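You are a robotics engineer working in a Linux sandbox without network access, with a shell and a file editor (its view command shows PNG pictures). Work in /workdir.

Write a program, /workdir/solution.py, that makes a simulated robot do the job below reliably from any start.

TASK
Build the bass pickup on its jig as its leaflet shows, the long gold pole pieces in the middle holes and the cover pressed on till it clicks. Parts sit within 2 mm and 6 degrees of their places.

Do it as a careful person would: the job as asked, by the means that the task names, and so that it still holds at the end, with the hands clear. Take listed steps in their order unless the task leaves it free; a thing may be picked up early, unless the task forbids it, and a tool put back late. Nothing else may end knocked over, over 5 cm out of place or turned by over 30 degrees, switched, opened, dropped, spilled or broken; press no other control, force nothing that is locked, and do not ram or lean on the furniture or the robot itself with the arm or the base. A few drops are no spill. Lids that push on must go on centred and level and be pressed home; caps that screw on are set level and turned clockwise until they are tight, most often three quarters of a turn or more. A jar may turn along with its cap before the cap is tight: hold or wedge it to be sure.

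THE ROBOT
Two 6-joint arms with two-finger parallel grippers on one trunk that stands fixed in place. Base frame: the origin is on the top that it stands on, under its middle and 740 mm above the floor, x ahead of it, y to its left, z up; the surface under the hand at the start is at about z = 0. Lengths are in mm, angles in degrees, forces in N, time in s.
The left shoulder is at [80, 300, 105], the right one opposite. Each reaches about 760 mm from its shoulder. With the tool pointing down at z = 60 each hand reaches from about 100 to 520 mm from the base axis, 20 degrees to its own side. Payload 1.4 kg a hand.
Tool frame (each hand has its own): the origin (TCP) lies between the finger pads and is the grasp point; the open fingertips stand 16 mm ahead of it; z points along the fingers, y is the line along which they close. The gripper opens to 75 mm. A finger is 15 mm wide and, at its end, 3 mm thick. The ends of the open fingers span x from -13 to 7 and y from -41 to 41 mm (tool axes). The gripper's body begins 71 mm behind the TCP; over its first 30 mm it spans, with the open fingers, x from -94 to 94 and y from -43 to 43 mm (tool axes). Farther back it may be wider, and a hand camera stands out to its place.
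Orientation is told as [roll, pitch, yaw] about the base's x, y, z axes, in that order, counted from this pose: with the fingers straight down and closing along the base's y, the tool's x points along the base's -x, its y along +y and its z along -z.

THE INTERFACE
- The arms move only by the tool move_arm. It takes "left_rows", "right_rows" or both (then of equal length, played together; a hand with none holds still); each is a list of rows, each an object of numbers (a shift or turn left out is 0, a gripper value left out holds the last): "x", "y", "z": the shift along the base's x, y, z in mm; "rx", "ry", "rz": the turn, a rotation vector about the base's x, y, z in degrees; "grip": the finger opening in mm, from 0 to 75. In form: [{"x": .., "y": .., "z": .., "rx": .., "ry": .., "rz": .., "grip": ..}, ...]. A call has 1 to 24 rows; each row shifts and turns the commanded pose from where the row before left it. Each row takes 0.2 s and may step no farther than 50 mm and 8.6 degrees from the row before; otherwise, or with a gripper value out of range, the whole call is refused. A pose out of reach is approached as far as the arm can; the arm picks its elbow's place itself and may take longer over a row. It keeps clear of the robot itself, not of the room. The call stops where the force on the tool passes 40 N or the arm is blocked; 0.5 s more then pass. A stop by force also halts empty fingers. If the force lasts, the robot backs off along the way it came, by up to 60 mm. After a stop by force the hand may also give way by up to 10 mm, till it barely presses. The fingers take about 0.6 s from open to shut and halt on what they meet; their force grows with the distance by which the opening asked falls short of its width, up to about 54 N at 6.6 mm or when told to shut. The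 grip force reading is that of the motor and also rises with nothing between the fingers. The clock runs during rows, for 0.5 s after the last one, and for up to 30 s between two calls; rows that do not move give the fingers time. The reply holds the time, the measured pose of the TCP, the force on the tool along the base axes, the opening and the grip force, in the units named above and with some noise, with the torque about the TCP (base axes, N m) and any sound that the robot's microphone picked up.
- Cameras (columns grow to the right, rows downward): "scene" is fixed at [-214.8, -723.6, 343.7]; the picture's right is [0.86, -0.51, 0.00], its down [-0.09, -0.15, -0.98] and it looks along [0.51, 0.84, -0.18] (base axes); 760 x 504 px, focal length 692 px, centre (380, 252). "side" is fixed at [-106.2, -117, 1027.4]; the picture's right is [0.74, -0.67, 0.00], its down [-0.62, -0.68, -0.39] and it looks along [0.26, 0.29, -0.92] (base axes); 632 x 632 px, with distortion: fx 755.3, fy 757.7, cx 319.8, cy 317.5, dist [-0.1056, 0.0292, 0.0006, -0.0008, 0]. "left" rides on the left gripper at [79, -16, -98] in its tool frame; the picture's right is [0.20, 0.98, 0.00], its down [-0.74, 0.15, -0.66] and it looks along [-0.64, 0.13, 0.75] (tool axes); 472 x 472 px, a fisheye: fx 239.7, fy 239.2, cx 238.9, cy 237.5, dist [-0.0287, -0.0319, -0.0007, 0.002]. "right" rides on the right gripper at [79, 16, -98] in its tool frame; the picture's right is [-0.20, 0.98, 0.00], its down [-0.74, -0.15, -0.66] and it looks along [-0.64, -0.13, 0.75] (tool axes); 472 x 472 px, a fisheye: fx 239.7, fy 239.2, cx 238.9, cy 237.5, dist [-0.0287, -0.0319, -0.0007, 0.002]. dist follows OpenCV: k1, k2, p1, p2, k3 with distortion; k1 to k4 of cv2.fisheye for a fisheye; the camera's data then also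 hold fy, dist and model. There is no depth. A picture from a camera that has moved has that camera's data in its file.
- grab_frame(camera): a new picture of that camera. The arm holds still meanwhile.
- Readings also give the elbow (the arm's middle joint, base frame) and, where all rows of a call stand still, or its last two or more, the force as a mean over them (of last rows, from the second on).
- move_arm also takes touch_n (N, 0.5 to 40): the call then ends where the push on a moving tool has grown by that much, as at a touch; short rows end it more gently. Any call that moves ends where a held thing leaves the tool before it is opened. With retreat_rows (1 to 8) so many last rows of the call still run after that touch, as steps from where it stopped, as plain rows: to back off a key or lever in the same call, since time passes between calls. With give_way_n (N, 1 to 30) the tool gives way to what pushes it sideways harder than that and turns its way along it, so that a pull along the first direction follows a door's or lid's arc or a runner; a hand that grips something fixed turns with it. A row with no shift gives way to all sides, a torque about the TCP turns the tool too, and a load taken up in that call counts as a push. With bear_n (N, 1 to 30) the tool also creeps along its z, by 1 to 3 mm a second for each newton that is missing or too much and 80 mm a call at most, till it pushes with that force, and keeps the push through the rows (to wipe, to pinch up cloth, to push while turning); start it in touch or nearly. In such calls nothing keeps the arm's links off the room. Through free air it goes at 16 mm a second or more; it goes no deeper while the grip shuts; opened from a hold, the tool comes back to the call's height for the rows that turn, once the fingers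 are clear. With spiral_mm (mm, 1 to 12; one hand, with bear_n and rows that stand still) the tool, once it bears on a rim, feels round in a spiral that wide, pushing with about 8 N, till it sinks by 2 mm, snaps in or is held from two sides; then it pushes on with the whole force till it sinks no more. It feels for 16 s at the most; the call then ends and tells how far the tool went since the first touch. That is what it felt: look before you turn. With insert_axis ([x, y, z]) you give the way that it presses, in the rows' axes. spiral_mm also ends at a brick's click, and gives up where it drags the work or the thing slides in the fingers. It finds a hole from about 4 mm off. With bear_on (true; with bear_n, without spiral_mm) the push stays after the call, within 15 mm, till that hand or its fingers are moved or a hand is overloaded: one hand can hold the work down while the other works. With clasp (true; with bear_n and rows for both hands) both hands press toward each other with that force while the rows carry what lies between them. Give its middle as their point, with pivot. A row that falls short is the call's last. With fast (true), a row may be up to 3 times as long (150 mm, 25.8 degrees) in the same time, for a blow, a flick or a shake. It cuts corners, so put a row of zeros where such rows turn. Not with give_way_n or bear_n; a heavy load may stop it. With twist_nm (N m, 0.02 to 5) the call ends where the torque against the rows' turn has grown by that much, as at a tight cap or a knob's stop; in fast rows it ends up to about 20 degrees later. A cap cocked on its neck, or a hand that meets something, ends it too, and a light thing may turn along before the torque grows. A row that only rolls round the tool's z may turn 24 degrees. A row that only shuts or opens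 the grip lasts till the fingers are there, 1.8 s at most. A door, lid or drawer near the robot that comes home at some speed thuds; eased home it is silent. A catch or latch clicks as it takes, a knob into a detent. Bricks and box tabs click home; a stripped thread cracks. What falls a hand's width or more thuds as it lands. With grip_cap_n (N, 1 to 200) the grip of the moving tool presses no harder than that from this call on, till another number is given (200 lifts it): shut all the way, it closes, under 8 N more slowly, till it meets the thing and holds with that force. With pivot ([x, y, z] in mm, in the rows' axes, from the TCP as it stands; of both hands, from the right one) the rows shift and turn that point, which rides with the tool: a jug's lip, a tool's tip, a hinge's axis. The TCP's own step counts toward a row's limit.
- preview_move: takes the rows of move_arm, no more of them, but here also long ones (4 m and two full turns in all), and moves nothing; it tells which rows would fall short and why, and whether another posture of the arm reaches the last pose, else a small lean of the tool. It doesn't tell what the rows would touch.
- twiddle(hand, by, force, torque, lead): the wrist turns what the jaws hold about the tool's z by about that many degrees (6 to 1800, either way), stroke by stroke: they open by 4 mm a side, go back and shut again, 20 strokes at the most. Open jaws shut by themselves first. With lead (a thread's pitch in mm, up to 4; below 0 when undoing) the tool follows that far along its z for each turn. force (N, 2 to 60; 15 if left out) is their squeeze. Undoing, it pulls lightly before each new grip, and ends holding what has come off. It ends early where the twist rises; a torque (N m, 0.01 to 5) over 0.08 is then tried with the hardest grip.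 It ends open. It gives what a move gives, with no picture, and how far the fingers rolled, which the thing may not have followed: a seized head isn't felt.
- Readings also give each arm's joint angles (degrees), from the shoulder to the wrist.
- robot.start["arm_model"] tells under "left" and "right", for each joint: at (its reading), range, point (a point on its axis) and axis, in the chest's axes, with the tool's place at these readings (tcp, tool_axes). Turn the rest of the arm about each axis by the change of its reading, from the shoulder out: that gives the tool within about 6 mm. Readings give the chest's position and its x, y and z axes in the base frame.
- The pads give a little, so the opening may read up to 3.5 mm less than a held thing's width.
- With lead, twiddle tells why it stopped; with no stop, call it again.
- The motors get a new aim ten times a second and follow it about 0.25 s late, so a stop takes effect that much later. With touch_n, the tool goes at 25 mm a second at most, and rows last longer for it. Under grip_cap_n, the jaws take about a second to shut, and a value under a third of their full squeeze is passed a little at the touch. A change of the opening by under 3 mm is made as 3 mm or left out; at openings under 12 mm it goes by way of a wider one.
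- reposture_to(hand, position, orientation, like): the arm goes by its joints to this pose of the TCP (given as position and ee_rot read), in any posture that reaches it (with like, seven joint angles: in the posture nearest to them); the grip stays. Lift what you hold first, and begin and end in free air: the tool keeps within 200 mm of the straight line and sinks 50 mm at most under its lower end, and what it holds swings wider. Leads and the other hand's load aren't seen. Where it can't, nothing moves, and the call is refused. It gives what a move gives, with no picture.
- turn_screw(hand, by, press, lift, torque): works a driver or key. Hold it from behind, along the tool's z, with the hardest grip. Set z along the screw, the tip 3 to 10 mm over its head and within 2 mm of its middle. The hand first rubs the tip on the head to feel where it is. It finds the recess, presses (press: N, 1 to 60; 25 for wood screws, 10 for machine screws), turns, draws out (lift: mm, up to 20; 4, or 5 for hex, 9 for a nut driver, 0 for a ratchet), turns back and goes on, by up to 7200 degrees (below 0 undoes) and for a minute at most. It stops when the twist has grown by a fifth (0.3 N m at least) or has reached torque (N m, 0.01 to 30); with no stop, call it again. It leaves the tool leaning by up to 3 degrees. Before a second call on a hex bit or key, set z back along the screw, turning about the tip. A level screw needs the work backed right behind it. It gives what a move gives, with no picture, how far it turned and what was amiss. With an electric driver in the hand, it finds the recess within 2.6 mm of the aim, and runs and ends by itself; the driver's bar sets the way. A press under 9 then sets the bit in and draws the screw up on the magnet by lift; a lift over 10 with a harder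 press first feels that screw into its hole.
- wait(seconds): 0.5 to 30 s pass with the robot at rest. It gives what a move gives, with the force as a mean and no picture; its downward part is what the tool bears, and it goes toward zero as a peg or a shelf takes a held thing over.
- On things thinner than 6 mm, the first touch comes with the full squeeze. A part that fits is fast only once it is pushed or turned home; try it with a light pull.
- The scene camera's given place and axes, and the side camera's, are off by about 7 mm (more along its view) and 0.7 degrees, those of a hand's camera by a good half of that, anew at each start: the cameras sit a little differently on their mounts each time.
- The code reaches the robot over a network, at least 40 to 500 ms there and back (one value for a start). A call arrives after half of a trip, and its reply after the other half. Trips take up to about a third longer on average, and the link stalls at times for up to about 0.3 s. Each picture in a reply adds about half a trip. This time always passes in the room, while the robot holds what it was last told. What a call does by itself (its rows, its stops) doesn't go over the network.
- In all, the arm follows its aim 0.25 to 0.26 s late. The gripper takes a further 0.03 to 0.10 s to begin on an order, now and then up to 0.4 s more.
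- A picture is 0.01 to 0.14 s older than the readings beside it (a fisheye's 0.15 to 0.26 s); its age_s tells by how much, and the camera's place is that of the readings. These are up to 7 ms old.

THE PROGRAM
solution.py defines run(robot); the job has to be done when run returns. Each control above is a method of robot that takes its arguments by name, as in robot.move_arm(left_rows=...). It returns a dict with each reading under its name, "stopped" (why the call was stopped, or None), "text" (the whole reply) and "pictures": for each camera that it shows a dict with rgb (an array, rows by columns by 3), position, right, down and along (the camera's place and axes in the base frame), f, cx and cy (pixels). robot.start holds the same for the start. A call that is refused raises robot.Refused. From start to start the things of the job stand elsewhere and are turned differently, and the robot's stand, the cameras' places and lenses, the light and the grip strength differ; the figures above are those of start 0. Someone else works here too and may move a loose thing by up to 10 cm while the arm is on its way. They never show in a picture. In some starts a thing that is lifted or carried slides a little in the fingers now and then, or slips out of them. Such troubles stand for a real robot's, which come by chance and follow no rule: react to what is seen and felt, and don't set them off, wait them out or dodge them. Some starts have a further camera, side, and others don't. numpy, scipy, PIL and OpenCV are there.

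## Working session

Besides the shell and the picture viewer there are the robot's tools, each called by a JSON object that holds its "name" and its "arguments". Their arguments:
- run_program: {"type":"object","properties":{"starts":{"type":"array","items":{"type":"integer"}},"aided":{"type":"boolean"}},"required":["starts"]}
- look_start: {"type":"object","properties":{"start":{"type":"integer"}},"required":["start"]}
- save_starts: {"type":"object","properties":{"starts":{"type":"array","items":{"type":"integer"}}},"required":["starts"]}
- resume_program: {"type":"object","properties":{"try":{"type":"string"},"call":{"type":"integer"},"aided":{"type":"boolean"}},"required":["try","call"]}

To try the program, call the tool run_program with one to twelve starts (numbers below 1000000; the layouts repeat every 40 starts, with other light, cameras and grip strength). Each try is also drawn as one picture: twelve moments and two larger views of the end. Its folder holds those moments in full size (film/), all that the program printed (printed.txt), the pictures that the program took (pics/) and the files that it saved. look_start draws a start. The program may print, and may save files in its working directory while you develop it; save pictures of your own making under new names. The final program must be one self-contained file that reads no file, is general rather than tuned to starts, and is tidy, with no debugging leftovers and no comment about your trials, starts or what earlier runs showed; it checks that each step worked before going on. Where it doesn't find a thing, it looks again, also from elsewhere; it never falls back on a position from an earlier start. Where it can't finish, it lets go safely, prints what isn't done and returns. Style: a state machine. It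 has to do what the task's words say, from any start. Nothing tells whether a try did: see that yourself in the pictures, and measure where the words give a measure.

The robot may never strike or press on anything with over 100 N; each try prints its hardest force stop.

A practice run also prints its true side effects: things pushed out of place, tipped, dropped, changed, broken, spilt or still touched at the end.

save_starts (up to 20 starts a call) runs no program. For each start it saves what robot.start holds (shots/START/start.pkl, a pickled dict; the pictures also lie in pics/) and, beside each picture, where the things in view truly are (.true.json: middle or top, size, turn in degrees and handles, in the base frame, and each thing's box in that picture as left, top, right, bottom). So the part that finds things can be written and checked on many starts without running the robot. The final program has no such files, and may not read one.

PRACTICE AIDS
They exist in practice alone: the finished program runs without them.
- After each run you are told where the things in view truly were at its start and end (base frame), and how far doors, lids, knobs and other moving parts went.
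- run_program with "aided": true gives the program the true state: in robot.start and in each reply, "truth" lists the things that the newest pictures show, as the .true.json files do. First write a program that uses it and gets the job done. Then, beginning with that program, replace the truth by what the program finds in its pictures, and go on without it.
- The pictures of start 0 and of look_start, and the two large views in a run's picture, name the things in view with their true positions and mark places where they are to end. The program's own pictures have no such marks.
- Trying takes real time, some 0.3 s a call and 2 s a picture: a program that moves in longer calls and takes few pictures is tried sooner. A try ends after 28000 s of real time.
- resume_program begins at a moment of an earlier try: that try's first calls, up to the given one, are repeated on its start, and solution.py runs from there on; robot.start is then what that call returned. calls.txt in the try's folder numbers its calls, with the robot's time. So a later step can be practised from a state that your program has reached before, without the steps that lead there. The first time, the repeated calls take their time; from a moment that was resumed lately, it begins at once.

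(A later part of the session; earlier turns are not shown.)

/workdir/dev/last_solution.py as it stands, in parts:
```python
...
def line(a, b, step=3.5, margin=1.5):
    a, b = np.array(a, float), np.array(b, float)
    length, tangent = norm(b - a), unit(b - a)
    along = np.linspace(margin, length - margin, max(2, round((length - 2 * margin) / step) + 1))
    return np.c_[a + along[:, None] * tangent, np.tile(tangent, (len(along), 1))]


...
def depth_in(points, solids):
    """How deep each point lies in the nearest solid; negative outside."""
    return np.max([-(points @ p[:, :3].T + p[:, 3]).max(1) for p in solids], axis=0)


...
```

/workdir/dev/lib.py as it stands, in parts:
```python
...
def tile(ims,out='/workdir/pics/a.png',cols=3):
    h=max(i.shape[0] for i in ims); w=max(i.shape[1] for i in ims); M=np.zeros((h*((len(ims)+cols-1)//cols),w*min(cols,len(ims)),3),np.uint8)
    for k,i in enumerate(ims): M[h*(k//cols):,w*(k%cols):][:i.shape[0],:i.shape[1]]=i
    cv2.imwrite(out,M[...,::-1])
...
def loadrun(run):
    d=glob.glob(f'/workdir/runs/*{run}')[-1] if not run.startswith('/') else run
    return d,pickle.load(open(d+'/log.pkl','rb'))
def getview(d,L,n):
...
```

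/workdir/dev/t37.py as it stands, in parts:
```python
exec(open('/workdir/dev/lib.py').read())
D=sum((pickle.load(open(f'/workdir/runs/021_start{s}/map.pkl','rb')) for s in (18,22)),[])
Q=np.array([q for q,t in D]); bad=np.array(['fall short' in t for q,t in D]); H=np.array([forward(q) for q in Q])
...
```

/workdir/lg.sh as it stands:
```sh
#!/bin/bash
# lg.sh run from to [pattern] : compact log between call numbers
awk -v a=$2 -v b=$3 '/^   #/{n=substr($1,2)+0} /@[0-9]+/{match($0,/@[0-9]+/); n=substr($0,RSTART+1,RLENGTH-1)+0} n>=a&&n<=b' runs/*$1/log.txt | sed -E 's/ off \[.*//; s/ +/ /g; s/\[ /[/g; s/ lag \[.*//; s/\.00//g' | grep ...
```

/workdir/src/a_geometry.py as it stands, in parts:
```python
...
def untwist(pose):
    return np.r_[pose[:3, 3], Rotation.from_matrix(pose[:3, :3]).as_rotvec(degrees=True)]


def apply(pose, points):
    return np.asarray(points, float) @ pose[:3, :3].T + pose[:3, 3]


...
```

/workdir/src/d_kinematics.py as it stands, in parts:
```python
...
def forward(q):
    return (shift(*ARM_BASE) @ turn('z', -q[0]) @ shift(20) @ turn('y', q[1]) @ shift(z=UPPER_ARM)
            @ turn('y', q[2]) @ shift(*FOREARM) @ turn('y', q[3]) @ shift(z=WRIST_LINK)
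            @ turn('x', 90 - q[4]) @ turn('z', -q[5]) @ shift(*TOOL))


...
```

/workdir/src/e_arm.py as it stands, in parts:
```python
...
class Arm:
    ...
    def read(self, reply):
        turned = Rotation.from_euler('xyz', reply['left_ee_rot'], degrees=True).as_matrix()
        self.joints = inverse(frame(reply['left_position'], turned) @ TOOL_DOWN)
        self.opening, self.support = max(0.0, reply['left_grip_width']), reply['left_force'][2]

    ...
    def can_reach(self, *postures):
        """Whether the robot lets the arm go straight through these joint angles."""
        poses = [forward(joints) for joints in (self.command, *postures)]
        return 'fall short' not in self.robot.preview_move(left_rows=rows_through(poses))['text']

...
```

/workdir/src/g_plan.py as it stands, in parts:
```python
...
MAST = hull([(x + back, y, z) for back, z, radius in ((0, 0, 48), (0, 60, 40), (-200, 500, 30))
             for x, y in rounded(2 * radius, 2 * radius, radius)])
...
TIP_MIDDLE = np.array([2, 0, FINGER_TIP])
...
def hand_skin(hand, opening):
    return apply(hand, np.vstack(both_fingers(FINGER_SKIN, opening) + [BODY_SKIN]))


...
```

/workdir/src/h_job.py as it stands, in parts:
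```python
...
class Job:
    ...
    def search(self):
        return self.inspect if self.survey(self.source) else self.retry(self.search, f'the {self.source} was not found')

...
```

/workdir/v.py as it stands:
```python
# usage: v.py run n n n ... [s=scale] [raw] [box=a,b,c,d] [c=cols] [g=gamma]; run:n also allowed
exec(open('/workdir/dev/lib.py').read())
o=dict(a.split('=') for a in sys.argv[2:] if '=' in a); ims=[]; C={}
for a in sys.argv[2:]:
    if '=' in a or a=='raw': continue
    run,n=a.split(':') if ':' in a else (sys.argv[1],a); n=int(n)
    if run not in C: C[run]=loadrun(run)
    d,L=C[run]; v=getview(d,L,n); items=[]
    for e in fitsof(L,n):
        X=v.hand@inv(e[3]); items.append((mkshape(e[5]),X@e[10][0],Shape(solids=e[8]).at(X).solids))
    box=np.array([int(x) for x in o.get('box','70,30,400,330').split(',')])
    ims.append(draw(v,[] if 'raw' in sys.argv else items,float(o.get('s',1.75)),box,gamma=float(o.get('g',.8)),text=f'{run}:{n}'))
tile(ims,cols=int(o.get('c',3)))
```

```bash
cd /workdir && ./lg.sh 022_start57 40 84 "move|plan|sight_held" | cut -c1-110 | grep -v "n[12][0-9] "; echo; ./lg.sh 022_start70 14 42 "move|plan|error|sight_held|STATE" | cut -c1-110 | grep -v "n[12][0-9] "; python v.py 022_start57 47 50 81 022_start70:22 022_start70:36 022_start70:39 raw s=2 box=90,90,390,310 c=3
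```

```text
 #42 t104 move n1 [77.6, 81.6, 39.4] F [-0.1, 0.8, 2.8] g 67.0 0.0 
 #48 t113 move n7 [77.9, 79.7, 20.9] F [1.6, 1.3, 10.9] g 67.0 0.1 
 #49 t114 move n2 [77.8, 78.1, 20.8] F [2.1, -1.6, 11.3] g 52.9 53.4 
 #51 t117 move n7 [78.9, 76.9, 36.0] F [-0.5, 0.2, -0.5] g 0.0 41.3 stopped in row 7 (left hand): the held thi
 #52 t119 move n2 [78.9, 77.0, 36.0] F [0.4, 2.1, 0.6] g 67.0 0.0 
 >plan after 1 ('cost 1.3', False, array([0, 0, -4]), array([0, -0, 0]))
 #58 t136 move n1 [81.1, 76.4, 40.0] F [1.4, 0.8, 2.7] g 67.0 0.0 
 #64 t145 move n7 [77.9, 77.8, 20.9] F [2.6, 0.7, 10.0] g 67.0 0.0 
 #65 t146 move n2 [77.6, 76.6, 20.7] F [1.5, 0.8, 11.3] g 52.9 53.8 
 #67 t149 move n7 [77.6, 76.3, 36.1] F [0.1, 0.6, 0.6] g 0.0 29.3 stopped in row 7 (left hand): the held thing
 #68 t151 move n2 [78.0, 76.1, 36.1] F [-0.2, 0.0, -0.4] g 67.0 0.0 
 >plan after 1 ('cost 2.2', False, array([0, 0, -4]), array([0, 10, 0]))
 #74 t167 move n1 [85.2, 73.6, 41.6] F [0.8, 0.8, 2.9] g 67.0 0.0 
 #78 t173 move n7 [82.3, 75.6, 19.6] F [1.3, 0.1, 9.5] g 67.0 0.0 
 #79 t174 move n2 [82.1, 74.2, 19.6] F [0.3, 0.8, 10.0] g 52.9 54.0 
 #81 t176 move n7 [83.6, 74.5, 32.5] F [1.6, 0.5, -5.8] g 52.9 53.9 
 #82 t178 move n7 [82.5, 75.4, 98.5] F [2.1, 0.2, -5.4] g 52.9 54.2 
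 fit@83 sight_held d [-0.04 -0.08 0.18 -0.04 -0.02 -0.08] sup 0.84 col 0.44 seen 0.89
 fit@83 sight_held d [-0.05 -0.27 0.18 -0.39 -0 -0.11] sup 0.85 col 0.44 seen 0.89

 >approach error [0.52 -0.70 12.25 -0.03 0.08 0.37]
 >approach error [0.39 -0.84 0.46 -0.20 0.11 -0.25]
STATE take 0
 #19 t48 move n7 [371.4, 305.0, 14.6] F [0.6, 0.9, 6.5] g 67.0 0.0 
 #20 t50 move n2 [371.4, 305.4, 14.5] F [-0.3, 2.4, 8.8] g 52.7 56.4 
 #22 t52 move n7 [372.1, 305.5, 27.2] F [0.7, 1.7, -5.1] g 52.7 57.1 
STATE align 0
 #23 t54 move n7 [376.0, 305.4, 87.9] F [-0.6, 0.0, -0.7] g 0.0 38.8 stopped in row 6 (left hand): the held th
STATE recover 0
 #24 t56 move n2 [376.1, 305.8, 87.9] F [-0.8, 0.0, -0.6] g 66.7 0.1 
STATE search 0
STATE inspect 0
STATE approach 0
 >plan after 1 ('cost 1.9', False, array([0, 0, -4]), array([0, -10, 0]))
 >approach error [1.12 -0.87 11.85 -0.31 -0.16 0.02]
 >approach error [0.73 -0.06 -0.08 -0.08 0.29 0.06]
STATE take 0
 #32 t71 move n7 [380.2, 305.3, 16.5] F [2.1, 1.3, 10.1] g 66.7 0.1 
 #33 t73 move n2 [380.6, 305.2, 16.5] F [0.5, 1.7, 9.6] g 52.7 57.5 
 #35 t75 move n7 [380.4, 305.0, 28.6] F [1.4, 0.1, -6.2] g 52.7 57.1 
STATE align 0
 #36 t77 move n7 [381.8, 305.0, 92.4] F [0.8, 1.0, -5.0] g 52.7 57.3 
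 fit@37 sight_held d [-0.01 -0.02 0.03 -0.08 -0.03 -0.02] sup 0.87 col 1 seen 0.89
 fit@37 sight_held d [0 0 0 -0.14 -0.04 -0.18] sup 0.87 col 1 seen 0.89
 #39 t84 move n3 [263.2, 107.0, 62.2] F [0.7, 1.4, 1.8] g 52.7 56.5 
 fit@40 sight_held d [-0.09 -0.05 -0.10 -0.31 -0.08 -0.10] sup 0.71 col 0.66 seen 0.89
 fit@40 sight_held d [-0.10 -0.04 -0.10 -0.58 -0.09 -0.26] sup 0.72 col 0.66 seen 0.89
 >align error [-0.90 1.58 5.96 -0.91 1.10 4.68 1.03]
 fit@42 sight_held d [-0.06 0.01 0.15 0.17 0.11 0.02] sup 0.68 col 0.64 seen 0.89
 fit@42 sight_held d [-0.05 -0.04 0.15 -0.15 0.10 -0.26] sup 0.67 col 0.64 seen 0.89
 >align error [-0.51 -0.65 0.54 -0.51 -0.17 0.71 0.12]Traceback (most recent call last):
  File "/workdir/v.py", line 8, in <module>
    d,L=C[run]; v=getview(d,L,n); items=[]
                  ~~~~~~~^^^^^^^
  File "<string>", line 34, in getview
ValueError: 81 is not in list
```

```bash
cd /workdir && cat dev/slides.py; python dev/slides.py 022 | cut -c1-200 | head -30; python dev/slides.py 020 | cut -c1-200 | head -30; cat dev/t28.py
```

```text
import re,glob,sys,numpy as np
for d in sorted(glob.glob(f'/workdir/runs/{sys.argv[1]}*')):
    st=''; out=[]
    for l in open(d+'/log.txt'):
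        if l.startswith('STATE'): st=' '.join(l.split()[1:3])
        m=re.search(r'fit@(\d+) sight_held d \[(.*?)\] sup ([\d.]+)',l)
        if m and 'align' in st:
            v=np.array(m[2].split(),float)
            if (np.abs(v)>(1.2,1,1.2,1.5,2,1.5)).any(): out.append(f'{st}@{m[1]} {v.round(1).tolist()} {m[3]}')
    print(d[-11:],*out[:5],sep=' | ')
/022_start0 | align 0@24 [-0.0, -0.3, -0.1, -4.6, -0.2, 0.3] 0.92 | align 0@27 [0.0, -0.3, -0.1, -4.0, 0.0, 0.2] 0.87 | align 0@29 [0.0, -0.2, -0.1, -3.4, 0.0, 0.2] 0.87 | align 0@31 [0.0, -0.2, -0.0,
022_start18
022_start29 | align 2@161 [-0.1, -1.0, -0.5, -4.2, 0.2, -0.0] 0.91
022_start39
022_start57 | align 2@172 [-0.1, -0.5, -1.4, 1.2, -0.1, 0.5] 0.46 | align 2@172 [0.5, -1.3, -4.6, -6.2, -0.9, 0.3] 0.83 | align 2@183 [0.4, -0.0, -2.0, 0.1, -1.6, -0.4] 0.55 | align 2@195 [0.3, -0.0, 
022_start70 | align 1@79 [0.1, -0.8, -1.9, -4.5, -0.4, 0.5] 0.98 | align 1@82 [0.0, -0.8, -0.3, -3.7, 0.0, 0.7] 0.97 | align 1@84 [0.0, -0.8, -0.1, -3.9, -0.1, 0.7] 0.98 | align 1@86 [0.0, -0.8, -0.1,
/020_start0 | align 0@24 [-0.0, -0.4, -0.1, -4.4, -0.0, 0.4] 0.85 | align 0@27 [0.0, -0.4, 0.2, -4.6, 0.2, 0.4] 0.86 | align 0@29 [-0.0, -0.3, -0.2, -3.8, -0.3, 0.3] 0.84 | align 0@31 [-0.0, -0.3, -0.
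020_start14 | align 2@82 [1.5, -0.9, -3.1, -6.8, -2.0, -0.6] 0.77 | align 2@85 [-1.2, -1.1, 1.3, -5.5, 1.3, -0.6] 0.72 | align 2@87 [-0.6, -1.0, 0.6, -5.6, 0.9, -0.5] 0.77 | align 2@89 [-0.0, -1.0, 0.
020_start17 | align 0@25 [0.0, 0.1, 0.1, -3.3, -0.2, -0.4] 0.88 | align 0@28 [-0.0, 0.0, -0.0, -3.1, -0.1, -0.4] 0.83 | align 0@30 [0.0, 0.1, -0.1, -3.0, -0.0, -0.4] 0.78 | align 0@32 [-0.0, 0.1, -0.0
020_start18
020_start21 | align 0@24 [-0.0, 0.1, 0.2, 3.5, -0.0, 0.1] 0.89 | align 0@26 [-0.0, 0.1, 0.1, 3.5, 0.2, 0.1] 0.87 | align 0@28 [-0.1, 0.1, 0.1, 3.7, 0.1, 0.1] 0.90 | align 0@30 [0.0, 0.1, 0.0, 3.6, 0.0
020_start22 | align 0@23 [-0.0, 0.1, 0.0, 3.5, 0.1, -0.3] 0.95 | align 0@26 [-0.0, 0.1, 0.1, 3.3, -0.0, -0.3] 0.90 | align 0@28 [0.0, 0.1, -0.0, 3.3, 0.0, -0.3] 0.91 | align 0@30 [-0.0, 0.0, 0.0, 3.4,
020_start28 | align 0@24 [-0.2, -0.0, -0.4, -5.6, -0.6, 0.5] 0.73 | align 0@26 [0.2, -0.0, -0.0, -5.2, 0.3, 0.7] 0.76 | align 0@28 [0.2, -0.1, -0.2, -5.0, -0.2, 0.5] 0.71 | align 0@30 [-0.5, -0.1, 0.4
020_start29
020_start30 | align 1@62 [0.0, -0.3, -1.3, 1.2, 0.1, 0.1] 0.74 | align 1@62 [0.1, -0.9, -2.3, -2.7, -0.3, 0.9] 0.98 | align 1@65 [0.0, -0.9, -0.1, -2.8, 0.1, 0.9] 1.00 | align 1@68 [0.0, -0.9, -0.2, -
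020_start39 | align 2@109 [-0.2, -0.2, -0.5, 3.5, 0.5, 0.3] 0.94 | align 2@111 [-1.5, -2.2, -2.4, 9.3, -1.8, 2.1] 0.22 | align 2@112 [-1.8, -0.7, 0.0, 0.4, -0.8, 0.2] 0.17 | align 2@112 [-2.0, -2.4, -
/020_start6 | align 0@24 [0.0, 0.1, -0.0, 7.3, 0.0, -0.7] 0.88 | align 0@26 [-0.0, 0.1, 0.1, 7.3, 0.0, -0.6] 0.89 | align 0@28 [-0.0, 0.1, -0.0, 7.3, 0.1, -0.6] 0.88 | align 0@30 [-0.0, 0.1, 0.0, 7.2,
/020_start8 | align 0@24 [0.0, -0.1, 0.0, -1.7, 0.0, -0.1] 0.91 | align 0@26 [-0.1, -0.1, -0.1, -1.6, 0.0, -0.1] 0.76 | align 0@28 [-0.1, -0.1, 0.2, -1.7, -0.0, -0.1] 0.77 | align 0@30 [-0.0, -0.0, 0.
exec(open('/workdir/dev/lib.py').read())
for d in sorted(glob.glob('/workdir/runs/01[356]_*')):
    d,L=loadrun(d); out=[]
    for e in L:
        if e[0]=='fit' and e[2]=='sight_held' and len(e[5]['posts'])==4:
            H=inv(e[3])@e[10][0]; edges=apply(H,[(0,27,2.7),(0,-27,2.7)])
            out.append((16-edges[:,2]).round(1).tolist())
    print(d[-11:],out[:1],out[-1:])
```

```bash
cd /workdir && cat > dev/t28.py <<'E'
exec(open('/workdir/dev/lib.py').read())
for d in sorted(sum((glob.glob(f'/workdir/runs/{r}_*') for r in sys.argv[1:]),[])):
    d,L=loadrun(d); out=[]; V={e[1]:e for e in L if e[0]=='view'}; last=-9
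    for e in L:
        if e[0]=='fit' and e[2] in('sight_held','sight_source') and len(e[5]['posts'])==4 and V[e[1]][5]<56 and e[1]!=last:
            H=inv(e[3])@e[10][0]; last=e[1]
            # depth of the fingertip corners below the plate's top face, either side
            dep=[round(float(max(2.7-apply(inv(H),(x,s*26.5,16))[2] for x in (7.5,-4))),1) for s in (-1,1)]
            out.append((e[1],e[2][6],dep))
    keep=[o for k,o in enumerate(out) if o[1]=='s' or out[k-1][1]=='s' or k==len(out)-1]
    print(d[-11:],*['%d%s%s'%o for o in keep])
E
python dev/t28.py 020 022; python v.py 022_start57 47 50 80 022_start70:21 022_start70:34 022_start70:37 raw s=2 box=90,90,390,310 c=3
```

```text
/020_start0 21s[5.5, 0.8] 24h[5.3, 1.0] 35h[5.4, 1.2]
020_start14 21s[2.4, 2.3] 24h[2.6, 2.4] 252s[-40.7, -40.8] 254s[-33.0, -33.1] 256s[-31.3, -31.1] 259s[-20.0, -20.0]
020_start17 22s[5.5, 2.4] 25h[5.7, 2.6] 213s[-40.8, -41.9] 215s[-32.9, -33.3] 218s[-16.3, -16.4]
020_start18 21s[5.7, 5.9] 24h[5.6, 5.9] 31h[5.8, 6.1]
020_start21 21s[5.4, 8.8] 24h[5.5, 8.9] 185s[-43.4, -43.9] 187s[-32.9, -32.7] 190s[-17.1, -17.1]
020_start22 20s[2.2, 5.8] 23h[2.3, 5.6] 239s[-44.6, -45.6] 241s[-31.6, -31.7] 244s[-17.0, -17.1]
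020_start28 21s[6.2, 0.9] 24h[5.9, 0.6] 201s[-44.4, -44.7] 203s[-29.0, -29.0] 205s[-33.7, -33.8] 208s[-19.9, -20.0]
020_start29 20s[1.2, 1.6] 23h[1.2, 1.7] 34h[1.4, 1.6]
020_start30 23s[1.6, 1.8] 26h[1.7, 1.7] 226s[-39.2, -39.1] 228s[-34.9, -34.9] 231s[-16.6, -16.9]
020_start39 22s[1.5, 1.5] 25h[1.5, 1.6] 34h[1.2, 1.8]
/020_start6 21s[2.3, 8.0] 24h[1.9, 8.4] 184s[-42.1, -42.7] 186s[-32.2, -32.0] 189s[-17.1, -17.1]
/020_start8 21s[7.9, 6.3] 24h[7.9, 6.3] 184s[-41.6, -42.1] 186s[-31.1, -30.8] 188s[-33.9, -33.7] 191s[-16.5, -16.7]
/022_start0 21s[5.2, 0.3] 24h[5.2, 0.5] 230s[-45.9, -45.6] 232s[-30.5, -30.5] 235s[-18.4, -18.8]
022_start18 21s[6.6, 6.8] 24h[6.6, 6.8] 31h[6.8, 7.0]
022_start29 21s[1.2, 1.4] 24h[1.2, 1.5] 284s[-42.7, -42.6] 286s[-32.0, -31.9] 288s[-31.5, -31.5] 291s[-18.3, -18.4]
022_start39 22s[1.7, 1.9] 25h[2.2, 1.8] 232s[-42.0, -41.5] 234s[-31.6, -31.4] 237s[-18.3, -18.1]
022_start57 50s[2.2, 1.8] 66s[1.8, 1.7] 80s[1.8, 1.5] 83h[2.0, 1.6] 389s[-41.4, -42.6] 391s[-31.6, -31.7] 394s[-17.1, -17.4]
022_start70 21s[2.0, 1.8] 34s[1.9, 1.8] 37h[1.9, 1.8] 225s[-40.5, -41.4] 227s[-34.1, -34.0] 230s[-17.7, -17.6]
```

View /workdir/pics/a.png

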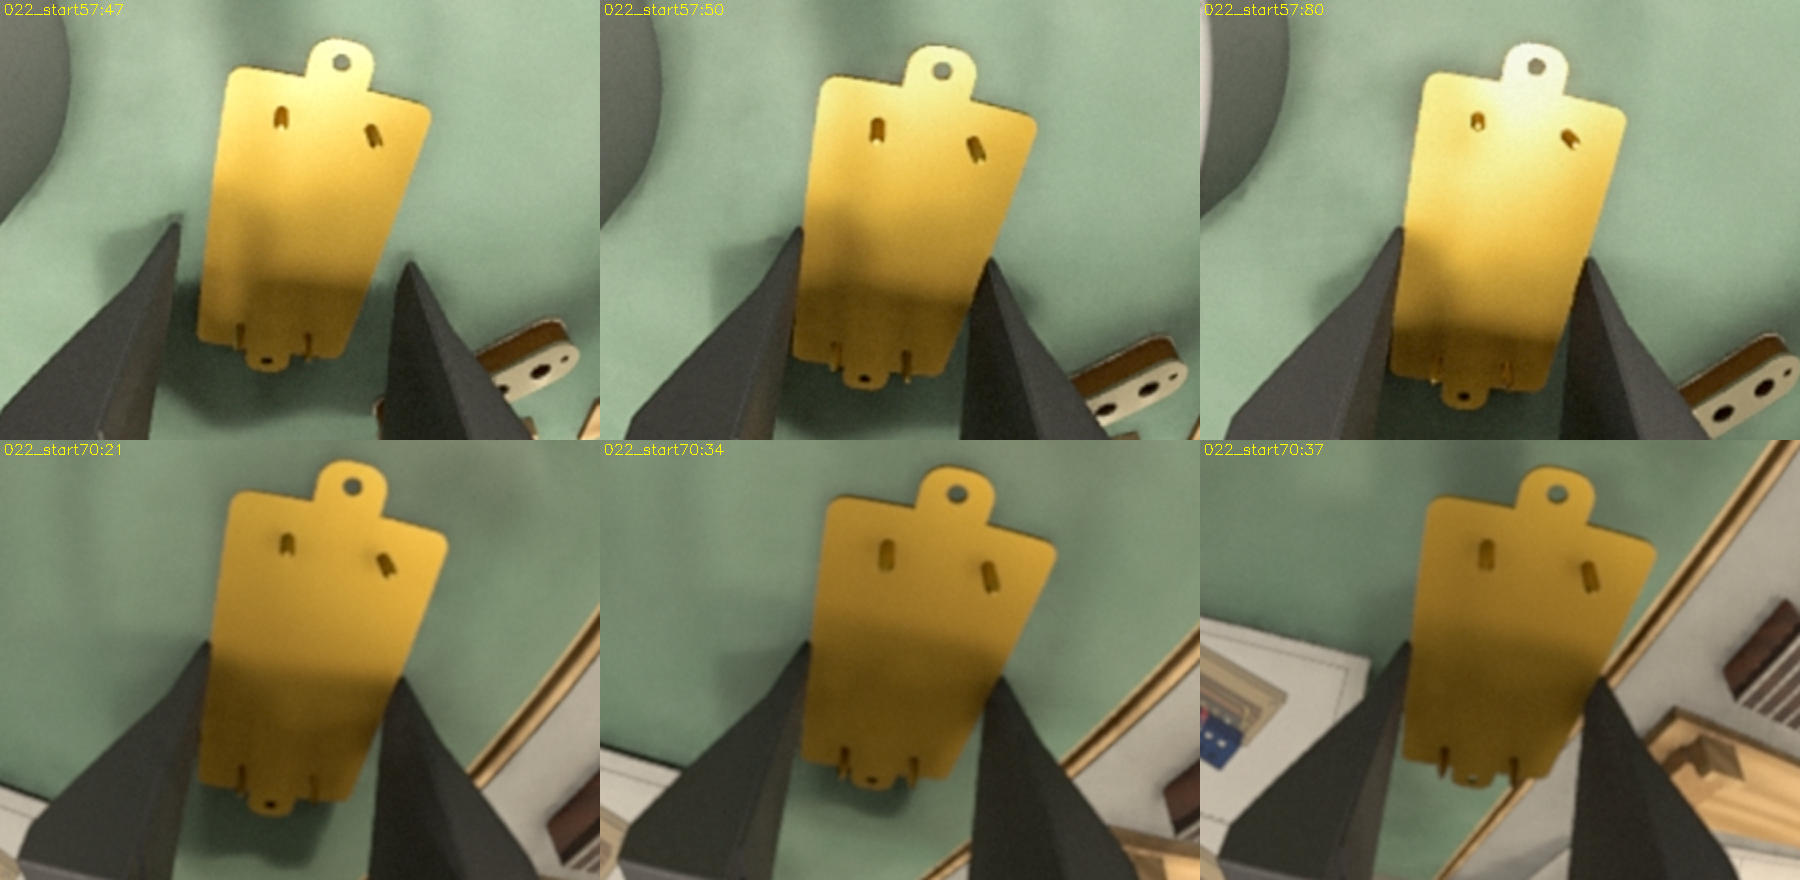

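```bash
cd /workdir && cat > dev/slides.py <<'E'
exec(open('/workdir/dev/lib.py').read())
for d in sorted(sum((glob.glob(f'/workdir/runs/{r}*') for r in sys.argv[1:]),[])):
    if not os.path.exists(d+'/log.pkl'): continue
    d,L=loadrun(d); st={}; cur=''
    for l in open(d+'/log.txt'):
        if l.startswith('STATE'): cur=l.split()[1][:2]+l.split()[2]
        m=re.search(r'fit@(\d+)',l)
        if m: st[int(m[1])]=cur
    F={}
    for e in L:
        if e[0]=='fit' and e[2]=='sight_held': F.setdefault(e[1],[]).append(e)
    out=[]
    for n,fs in F.items():
        e=fs[-1] if fs[-1][10][1]>fs[0][10][1]+.06 else fs[0]
        a,b=inv(fs[0][3])@fs[0][6],inv(e[3])@e[10][0]; c=apply(inv(a),(0,0,12)); dv=apply(b,c)-apply(a,c); r=untwist(inv(a)@b)[3:]
        if st[n][:2]=='al' and (np.abs(dv).max()>1.3 or np.abs(r).max()>3 or e[10][1]<.45): out.append(f"{st[n]}@{n} {dv.round(1).tolist()} {r.round().astype(int).tolist()} {e[10][1]:.2f}".replace(', ',','))
    if out: print(d[-11:],len(out),*out[:4],sep=' | ')
E
python dev/slides.py 016 020 022 | cut -c1-230
```

```text
016_start11 | 2 | al4@138 [0.0,0.0,0.0] [0,0,0] 0.42 | al6@184 [-0.2,0.0,-0.2] [0,0,0] 0.41
016_start12 | 5 | al0@25 [0.6,0.0,2.2] [0,1,0] 0.79 | al5@139 [0.2,-0.0,0.3] [0,0,0] 0.38 | al5@141 [0.2,-0.0,0.3] [0,0,0] 0.43 | al5@143 [0.1,-0.0,0.3] [0,0,0] 0.33
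/016_start2 | 4 | al5@157 [0.0,-0.0,0.1] [0,0,0] 0.38 | al6@176 [0.1,0.0,0.2] [0,0,0] 0.37 | al6@178 [0.0,-0.0,0.1] [0,0,0] 0.37 | al6@180 [0.0,-0.0,0.1] [0,0,0] 0.42
/016_start3 | 4 | al5@163 [-0.1,-0.0,-0.0] [0,0,0] 0.42 | al5@165 [0.0,-0.0,0.1] [0,0,0] 0.37 | al5@170 [0.1,-0.0,0.2] [0,0,0] 0.40 | al5@172 [0.1,0.0,0.2] [0,0,0] 0.30
/016_start7 | 1 | al10@265 [-0.1,-0.0,0.0] [0,0,0] 0.41
/020_start0 | 1 | al2@110 [-0.8,0.8,2.4] [-22,0,0] 0.75
020_start17 | 3 | al2@92 [-0.7,-0.7,2.0] [18,0,0] 0.89 | al2@100 [-0.0,-0.2,0.1] [-3,0,0] 0.76 | al5@174 [-0.0,-0.0,0.1] [0,0,0] 0.38
020_start21 | 1 | al7@207 [0.1,0.0,0.1] [0,0,0] 0.40
020_start22 | 1 | al5@174 [-0.2,-0.0,-0.3] [0,0,0] 0.44
020_start28 | 3 | al2@82 [-0.2,-0.2,1.4] [8,0,0] 0.76 | al5@163 [0.1,-0.0,0.2] [0,0,0] 0.41 | al9@274 [0.0,-0.0,0.1] [0,0,0] 0.40
020_start30 | 6 | al1@62 [-0.6,-0.4,1.6] [13,-1,0] 0.98 | al4@148 [0.0,-0.0,0.1] [0,0,0] 0.37 | al4@150 [0.0,-0.0,0.2] [0,0,0] 0.42 | al9@286 [0.3,-0.0,0.5] [0,0,0] 0.42
020_start39 | 8 | al2@111 [0.5,-0.3,1.2] [0,1,0] 0.20 | al2@112 [2.0,-0.8,-0.1] [0,-1,0] 0.17 | al2@113 [1.3,-1.3,0.8] [-5,1,4] 0.28 | al2@114 [2.0,-0.8,0.0] [1,-1,0] 0.24
/020_start6 | 1 | al5@155 [-0.1,0.0,-0.1] [0,0,0] 0.33
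/020_start8 | 3 | al2@73 [0.5,-0.6,2.2] [12,-15,-2] 0.70 | al3@101 [0.1,0.0,0.3] [0,0,0] 0.38 | al5@148 [-0.1,-0.0,0.1] [0,0,0] 0.43
/022_start0 | 5 | al3@146 [-0.1,-0.0,-0.0] [0,0,0] 0.44 | al5@184 [-0.1,-0.0,-0.1] [0,0,0] 0.44 | al6@219 [-0.1,-0.0,-0.1] [0,0,0] 0.19 | al6@221 [-0.0,0.0,-0.0] [0,0,0] 0.29
022_start29 | 5 | al4@218 [-0.1,-0.0,-0.0] [0,0,0] 0.41 | al4@222 [-0.0,-0.0,0.0] [0,0,0] 0.35 | al4@224 [-0.1,-0.0,-0.0] [0,0,0] 0.41 | al5@249 [0.3,-0.0,0.4] [0,0,0] 0.44
022_start39 | 1 | al5@193 [-0.1,-0.0,-0.0] [0,0,0] 0.38
022_start57 | 2 | al2@172 [-1.2,-1.0,3.4] [18,-1,0] 0.83 | al10@480 [-0.1,-0.0,-0.0] [0,0,0] 0.33
022_start70 | 3 | al1@79 [-0.4,-0.2,1.3] [11,-1,0] 0.98 | al4@172 [-0.1,0.0,-0.0] [0,0,0] 0.32 | al5@193 [-0.2,-0.0,-0.1] [0,0,0] 0.38
```

```bash
cd /workdir && cat > dev/t40.py <<'E'
exec(open('/workdir/dev/lib.py').read())
D=sum((pickle.load(open(f'/workdir/runs/021_start{s}/map.pkl','rb')) for s in (18,22)),[])
Q=np.array([q for q,t in D]); bad=np.array(['fall short' in t for q,t in D]); H=np.array([forward(q) for q in Q])
g=np.array([-depth_in(hand_skin(h,36),[MAST]).max() for h in H]); T=np.array([apply(h,TIP_MIDDLE) for h in H]); C=np.array([apply(h,(80,-16,-90)) for h in H])
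cd=norm(C-(60,300,60),axis=1); ims=[]
def plot(x,y,k,lo,hi,name):
    im=np.full((500,590,3),255,np.uint8); P=lambda a,b:(int((a-lo[0])/(hi[0]-lo[0])*590),int(500-(b-lo[1])/(hi[1]-lo[1])*500))
    for a in np.linspace(lo[0],hi[0],7): cv2.line(im,P(a,lo[1]),P(a,hi[1]),(220,220,220)); cv2.putText(im,'%d'%a,(P(a,0)[0],495),0,.4,(0,0,0))
    for b in np.linspace(lo[1],hi[1],7): cv2.line(im,P(lo[0],b),P(hi[0],b),(220,220,220)); cv2.putText(im,'%d'%b,(2,P(0,b)[1]),0,.4,(0,0,0))
    for a,b,c in zip(x[k],y[k],bad[k]): cv2.circle(im,P(a,b),3,(255,0,0) if c else (0,170,0),-1)
    cv2.putText(im,name,(60,15),0,.5,(0,0,0)); ims.append(im)
plot(T[:,0],T[:,1],(g>25)&(cd>110)&(T[:,2]<25),(-120,40),(180,220),'tip xy low, cam far')
plot(T[:,0],T[:,1],(g>25)&(cd>110)&(T[:,2]>25),(-120,40),(180,220),'tip xy high, cam far')
plot(Q[:,2],cd,(g>25),(105,30),(165,270),'J3 vs cam dist')
tile(ims)
E
python dev/t40.py
```

```text
(no output)
```

View /workdir/pics/a.png

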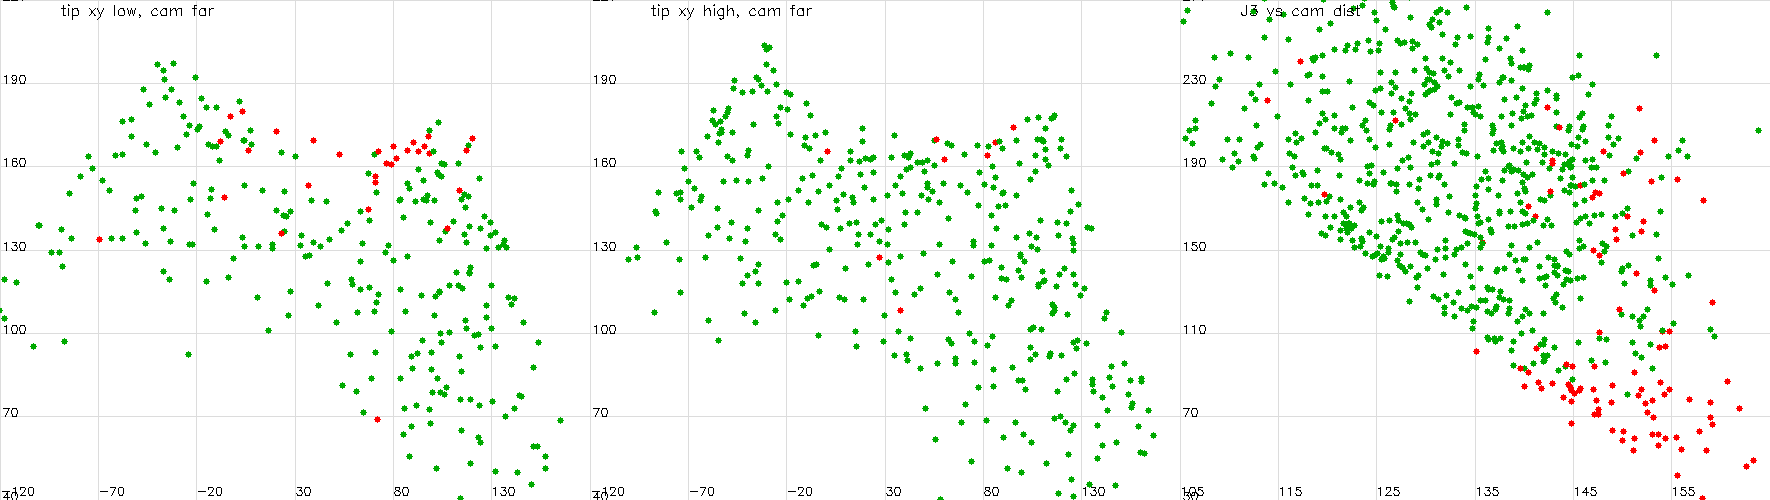

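```bash
cd /workdir && grep -n "RETRY" runs/022_start29/log.txt; ./lg.sh 022_start29 1 130 "STATE|RETRY|detect.*cream|plan" | cut -c1-100 | grep -v "STATE \(take\|align\|insert\|release\|check\|approach\)" | head -40;  ./lg.sh 022_start29 130 200 "STATE s|STATE insp|RETRY|detect.*rack" | cut -c1-100 | head -20; ./lg.sh 022_start57 150 290 "STATE (re|se|insp|take)|RETRY|plan|insert error" | cut -c1-100 | head -30
```

```text
167:RETRY 1 the cream coil was not where it had been seen
382:RETRY 3 the rack was not where it had been seen
784:RETRY 9 the gold pole did not go in
STATE study_jig 0
STATE search 0
STATE inspect 0
 >plan after 1 ('cost 4.1', False, array([8, 0, -3]), array([0, 20, 0]))
STATE search 1
 detect@56 cream coil [-70.65 325.40 4.48 0.54 -0.54 133.85] sup 1 col 1 seen 1 d273
STATE inspect 1
 detect@58 cream coil [-70.53 324.11 3.75 0.91 -0.89 133.66] sup 1 col 1 seen 1 d217
 >plan after 1 ('cost 16.6', True, array([30, 0, 10]), array([17, 19, 6]))
STATE relocate 1
STATE set_down 1
STATE inspect 1
RETRY 1 the cream coil was not where it had been seen
STATE search 1
 detect@93 cream coil [-40.01 435.71 -1.86 -0.14 0.03 174.81] sup 1 col 1 seen 1 d389
STATE inspect 1
 detect@95 cream coil [-55.11 437.05 1.83 -1.54 -3.01 175.09] sup 1 col 0.56 seen 1 d218
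 >plan after 1 ('cost 1.9', False, array([0, 0, 8]), array([0, -0, 0]))
STATE search 2
STATE inspect 2
 >plan after 1 ('cost 13.9', True, array([0, 0, 11]), array([9, 20, 3]))
STATE set_down 2
STATE inspect 2
STATE search 3
STATE inspect 3
 detect@176 rack [188.35 30.51 -0.33 0.06 0.16 28.86] sup 0.98 col 0.96 seen 0.72 d291
 detect@178 rack [185.31 26.95 -0.60 -0.57 0.68 28.85] sup 0.99 col 0.99 seen 1 d213
RETRY 3 the rack was not where it had been seen
STATE search 3
 detect@180 rack [189.65 29.24 0.14 -0.14 -0.06 28.89] sup 1 col 1 seen 1 d292
STATE inspect 3
 detect@182 rack [185.38 28.45 -0.01 -0.39 0.35 28.80] sup 1 col 0.96 seen 1 d215
STATE take 2
STATE relocate 2
 >insert error [-0.39 0.26 13.10 -0.40 0.16 12.57]
RETRY 2 the black coil did not go in
STATE recover 2
 >insert error [-0.99 -0.43 12.40 -0.99 -0.26 12.38]
RETRY 2 the black coil did not go in
STATE recover 2
 >insert error [-0.49 0.70 12.59 -0.50 0.05 12.45]
RETRY 2 the black coil did not go in
STATE recover 2
STATE set_down 2
STATE inspect 2
 >plan after 35 ('cost 12.0', True, array([20, 0, 11]), array([17, 14, 4]))
STATE take 2
STATE relocate 2
 >insert error [0.29 -0.21 6.36 0.29 -0.26 6.48]
STATE release 2
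STATE search 3
STATE inspect 3
 >plan after 1 ('cost 6.4', False, array([0, 0, 13]), array([0, -5, 0]))
STATE take 3
```

```bash
cd /workdir && ./lg.sh 022_start29 64 92 "move|STATE|arrive" | cut -c1-100 | head -28; ./lg.sh 022_start57 140 170 "STATE|detect.*black|move|arrive" | cut -c1-100 | tail -14; python - <<'E'
exec(open('/workdir/dev/lib.py').read())
for r,a,b in (('022_start29',74,92),('022_start57',130,172)):
    d,L=loadrun(r); print([e[1] for e in L if e[0]=='view' and a<=e[1]<=b])
E
```

```text
 #64 t158 move n8 [-88.6, 355.2, 26.9] F [0.0, 0.4, 3.4] g 35.7 0.0 
 #65 t160 move n2 [-87.9, 353.0, 28.8] F [0.2, -1.2, 5.3] g 23.5 59.1 
 #67 t162 move n6 [-89.5, 354.3, 41.7] F [-0.9, 1.0, -4.5] g 22.7 58.7 
STATE relocate 1
 #68 t164 move n6 [-90.9, 356.5, 94.5] F [-0.4, 0.6, -4.6] g 22.7 58.1 
STATE set_down 1
 #70 t169 move n19 [-86.9, 439.9, 38.8] F [-0.9, -0.6, 1.9] g 22.5 59.1 
 arrive q [-143 20 110 76 91 37] miss [0.02 0.68 -0.12 -0.51 0.15 0.13]
 #71 t171 move n4 [-87.8, 440.2, 35.1] F [-0.1, -0.3, 1.9] g 22.5 58.7 
 #72 t172 move n4 [-87.7, 440.2, 32.1] F [-1.1, -0.9, 4.6] g 22.5 58.6 
 #73 t174 move n4 [-87.5, 440.0, 31.9] F [-2.7, 0.1, 7.8] g 22.5 59.1 
 #74 t176 move n2 [-87.6, 440.3, 32.4] F [-0.5, 0.2, 0.3] g 35.5 0.0 
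STATE inspect 1
 #75 t179 move n8 [-86.9, 439.8, 99.5] F [-1.1, 1.1, -3.0] g 35.5 0.0 
 #76 t183 move n19 [-49.7, 434.8, 112.0] F [-1.4, -0.7, 3.1] g 74.5 0.0 
 arrive q [-130 -17 122 70 90 2] miss [-0.05 -0.14 -0.42 0.31 -0.21 -0.11]
 #78 t190 move n22 [-50.8, 433.2, 109.7] F [-0.9, -1.9, 3.8] g 74.5 0.1 
 arrive q [-139 -20 124 74 94 63] miss [-0.39 -0.05 0.12 0.14 -0.33 -0.63]
STATE search 1
 #80 t196 move n24 [249.0, 329.1, 154.2] F [-5.4, 0.0, -5.2] g 74.5 0.1 
 #81 t201 move n20 [212.6, 156.9, 179.9] F [0.4, 1.9, 3.6] g 74.5 0.1 
 arrive q [35 -15 105 80 90 45] miss [-0.36 -0.36 -0.19 0.24 0.04 -0.03]
 #83 t208 move n23 [103.2, 16.8, 162.6] F [0.7, 0.2, 3.0] g 74.5 0.1 
 arrive q [75 5 90 80 90 45] miss [0.15 0.64 -0.31 -0.20 0.06 -0.16]
 #85 t215 move n24 [337.7, 322.0, 175.2] F [-2.8, -0.7, -2.2] g 74.5 0.1 
 #86 t218 move n7 [342.5, 320.9, 164.2] F [-0.9, 2.7, 3.0] g 74.5 0.0 
 arrive q [-10 5 90 80 90 45] miss [-0.42 0.10 -0.09 0.18 0.10 -0.52]
 #88 t225 move n24 [14.9, 118.3, 179.5] F [-0.3, -2.3, -2.0] g 74.5 0.0 
 #160 t273 move n24 [175.7, 323.2, 92.4] F [1.0, -1.6, 2.5] g 36.0 0.1 left hand out of reach, appro
 #161 t274 move n3 [173.5, 322.1, 91.3] F [0.3, 0.1, 2.8] g 36.0 0.1 
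 arrive q [-29 -4 135 75 93 56] miss [4 -8.35 -7.53 7.34 -0.74 -6.32]
 #163 t278 move n12 [146.5, 318.3, 37.7] F [-1.8, 1.0, 3.2] g 36.0 0.0 
 arrive q [-29 -3 137 72 93 56] miss [-1.44 -0.46 1.02 1.75 -0.43 -0.54]
 #165 t281 move n11 [158.3, 322.4, 33.9] F [-0.7, 1.7, 3.2] g 36.0 0.0 
 arrive q [-29 -3 137 72 93 57] miss [0.21 0.06 -0.19 -0.12 0.13 0.26]
STATE take 2
 #167 t283 move n7 [157.5, 321.7, 20.4] F [-0.3, 1.8, 3.5] g 36.0 0.0 
 #168 t284 move n2 [157.0, 321.3, 20.4] F [-1.0, 2.5, 4.9] g 24.1 53.5 
 #170 t286 move n6 [160.9, 323.5, 33.8] F [-1.7, 1.2, -4.4] g 23.0 53.9 
STATE relocate 2
[77, 79, 82, 84, 87, 90]
[132, 134, 162, 164, 166, 169, 172]
```

```bash
cd /workdir && ./lg.sh 022_start57 128 160 "STATE|detect.*black|move|arrive|plan" | cut -c1-100 | tail -12;  python v.py 022_start29 77 79 178 022_start57:134 022_start57:162 022_start57:172 raw s=1.25 box=0,0,472,340 c=3
```

```text
 #129 t255 move n2 [267.6, 99.4, 55.4] F [0.7, 0.1, 3.4] g 32.0 0.0 
STATE check 1
 #130 t257 move n7 [268.6, 99.5, 94.4] F [1.7, 0.7, -4.2] g 32.0 0.1 
 #131 t258 move n2 [268.4, 99.6, 94.8] F [2.0, 0.2, -3.9] g 74.9 0.0 
STATE search 2
STATE inspect 2
 #133 t264 move n24 [245.2, 301.7, 110.5] F [0.1, 2.1, 3.8] g 74.9 0.0 
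 arrive q [-1 -16 121 67 90 1] miss [0.66 -0.26 -0.19 0.54 0.58 0.28]
 detect@134 black coil [142.06 303.89 -0.22 0.10 -0.06 80.99] sup 1 col 1 seen 1 d198
STATE approach 2
 >plan after 25 ('cost 12.2', True, array([10, 0, 11]), array([25, 14, 6]))
 #160 t273 move n24 [175.7, 323.2, 92.4] F [1.0, -1.6, 2.5] g 36.0 0.1 left hand out of reach, appro
```

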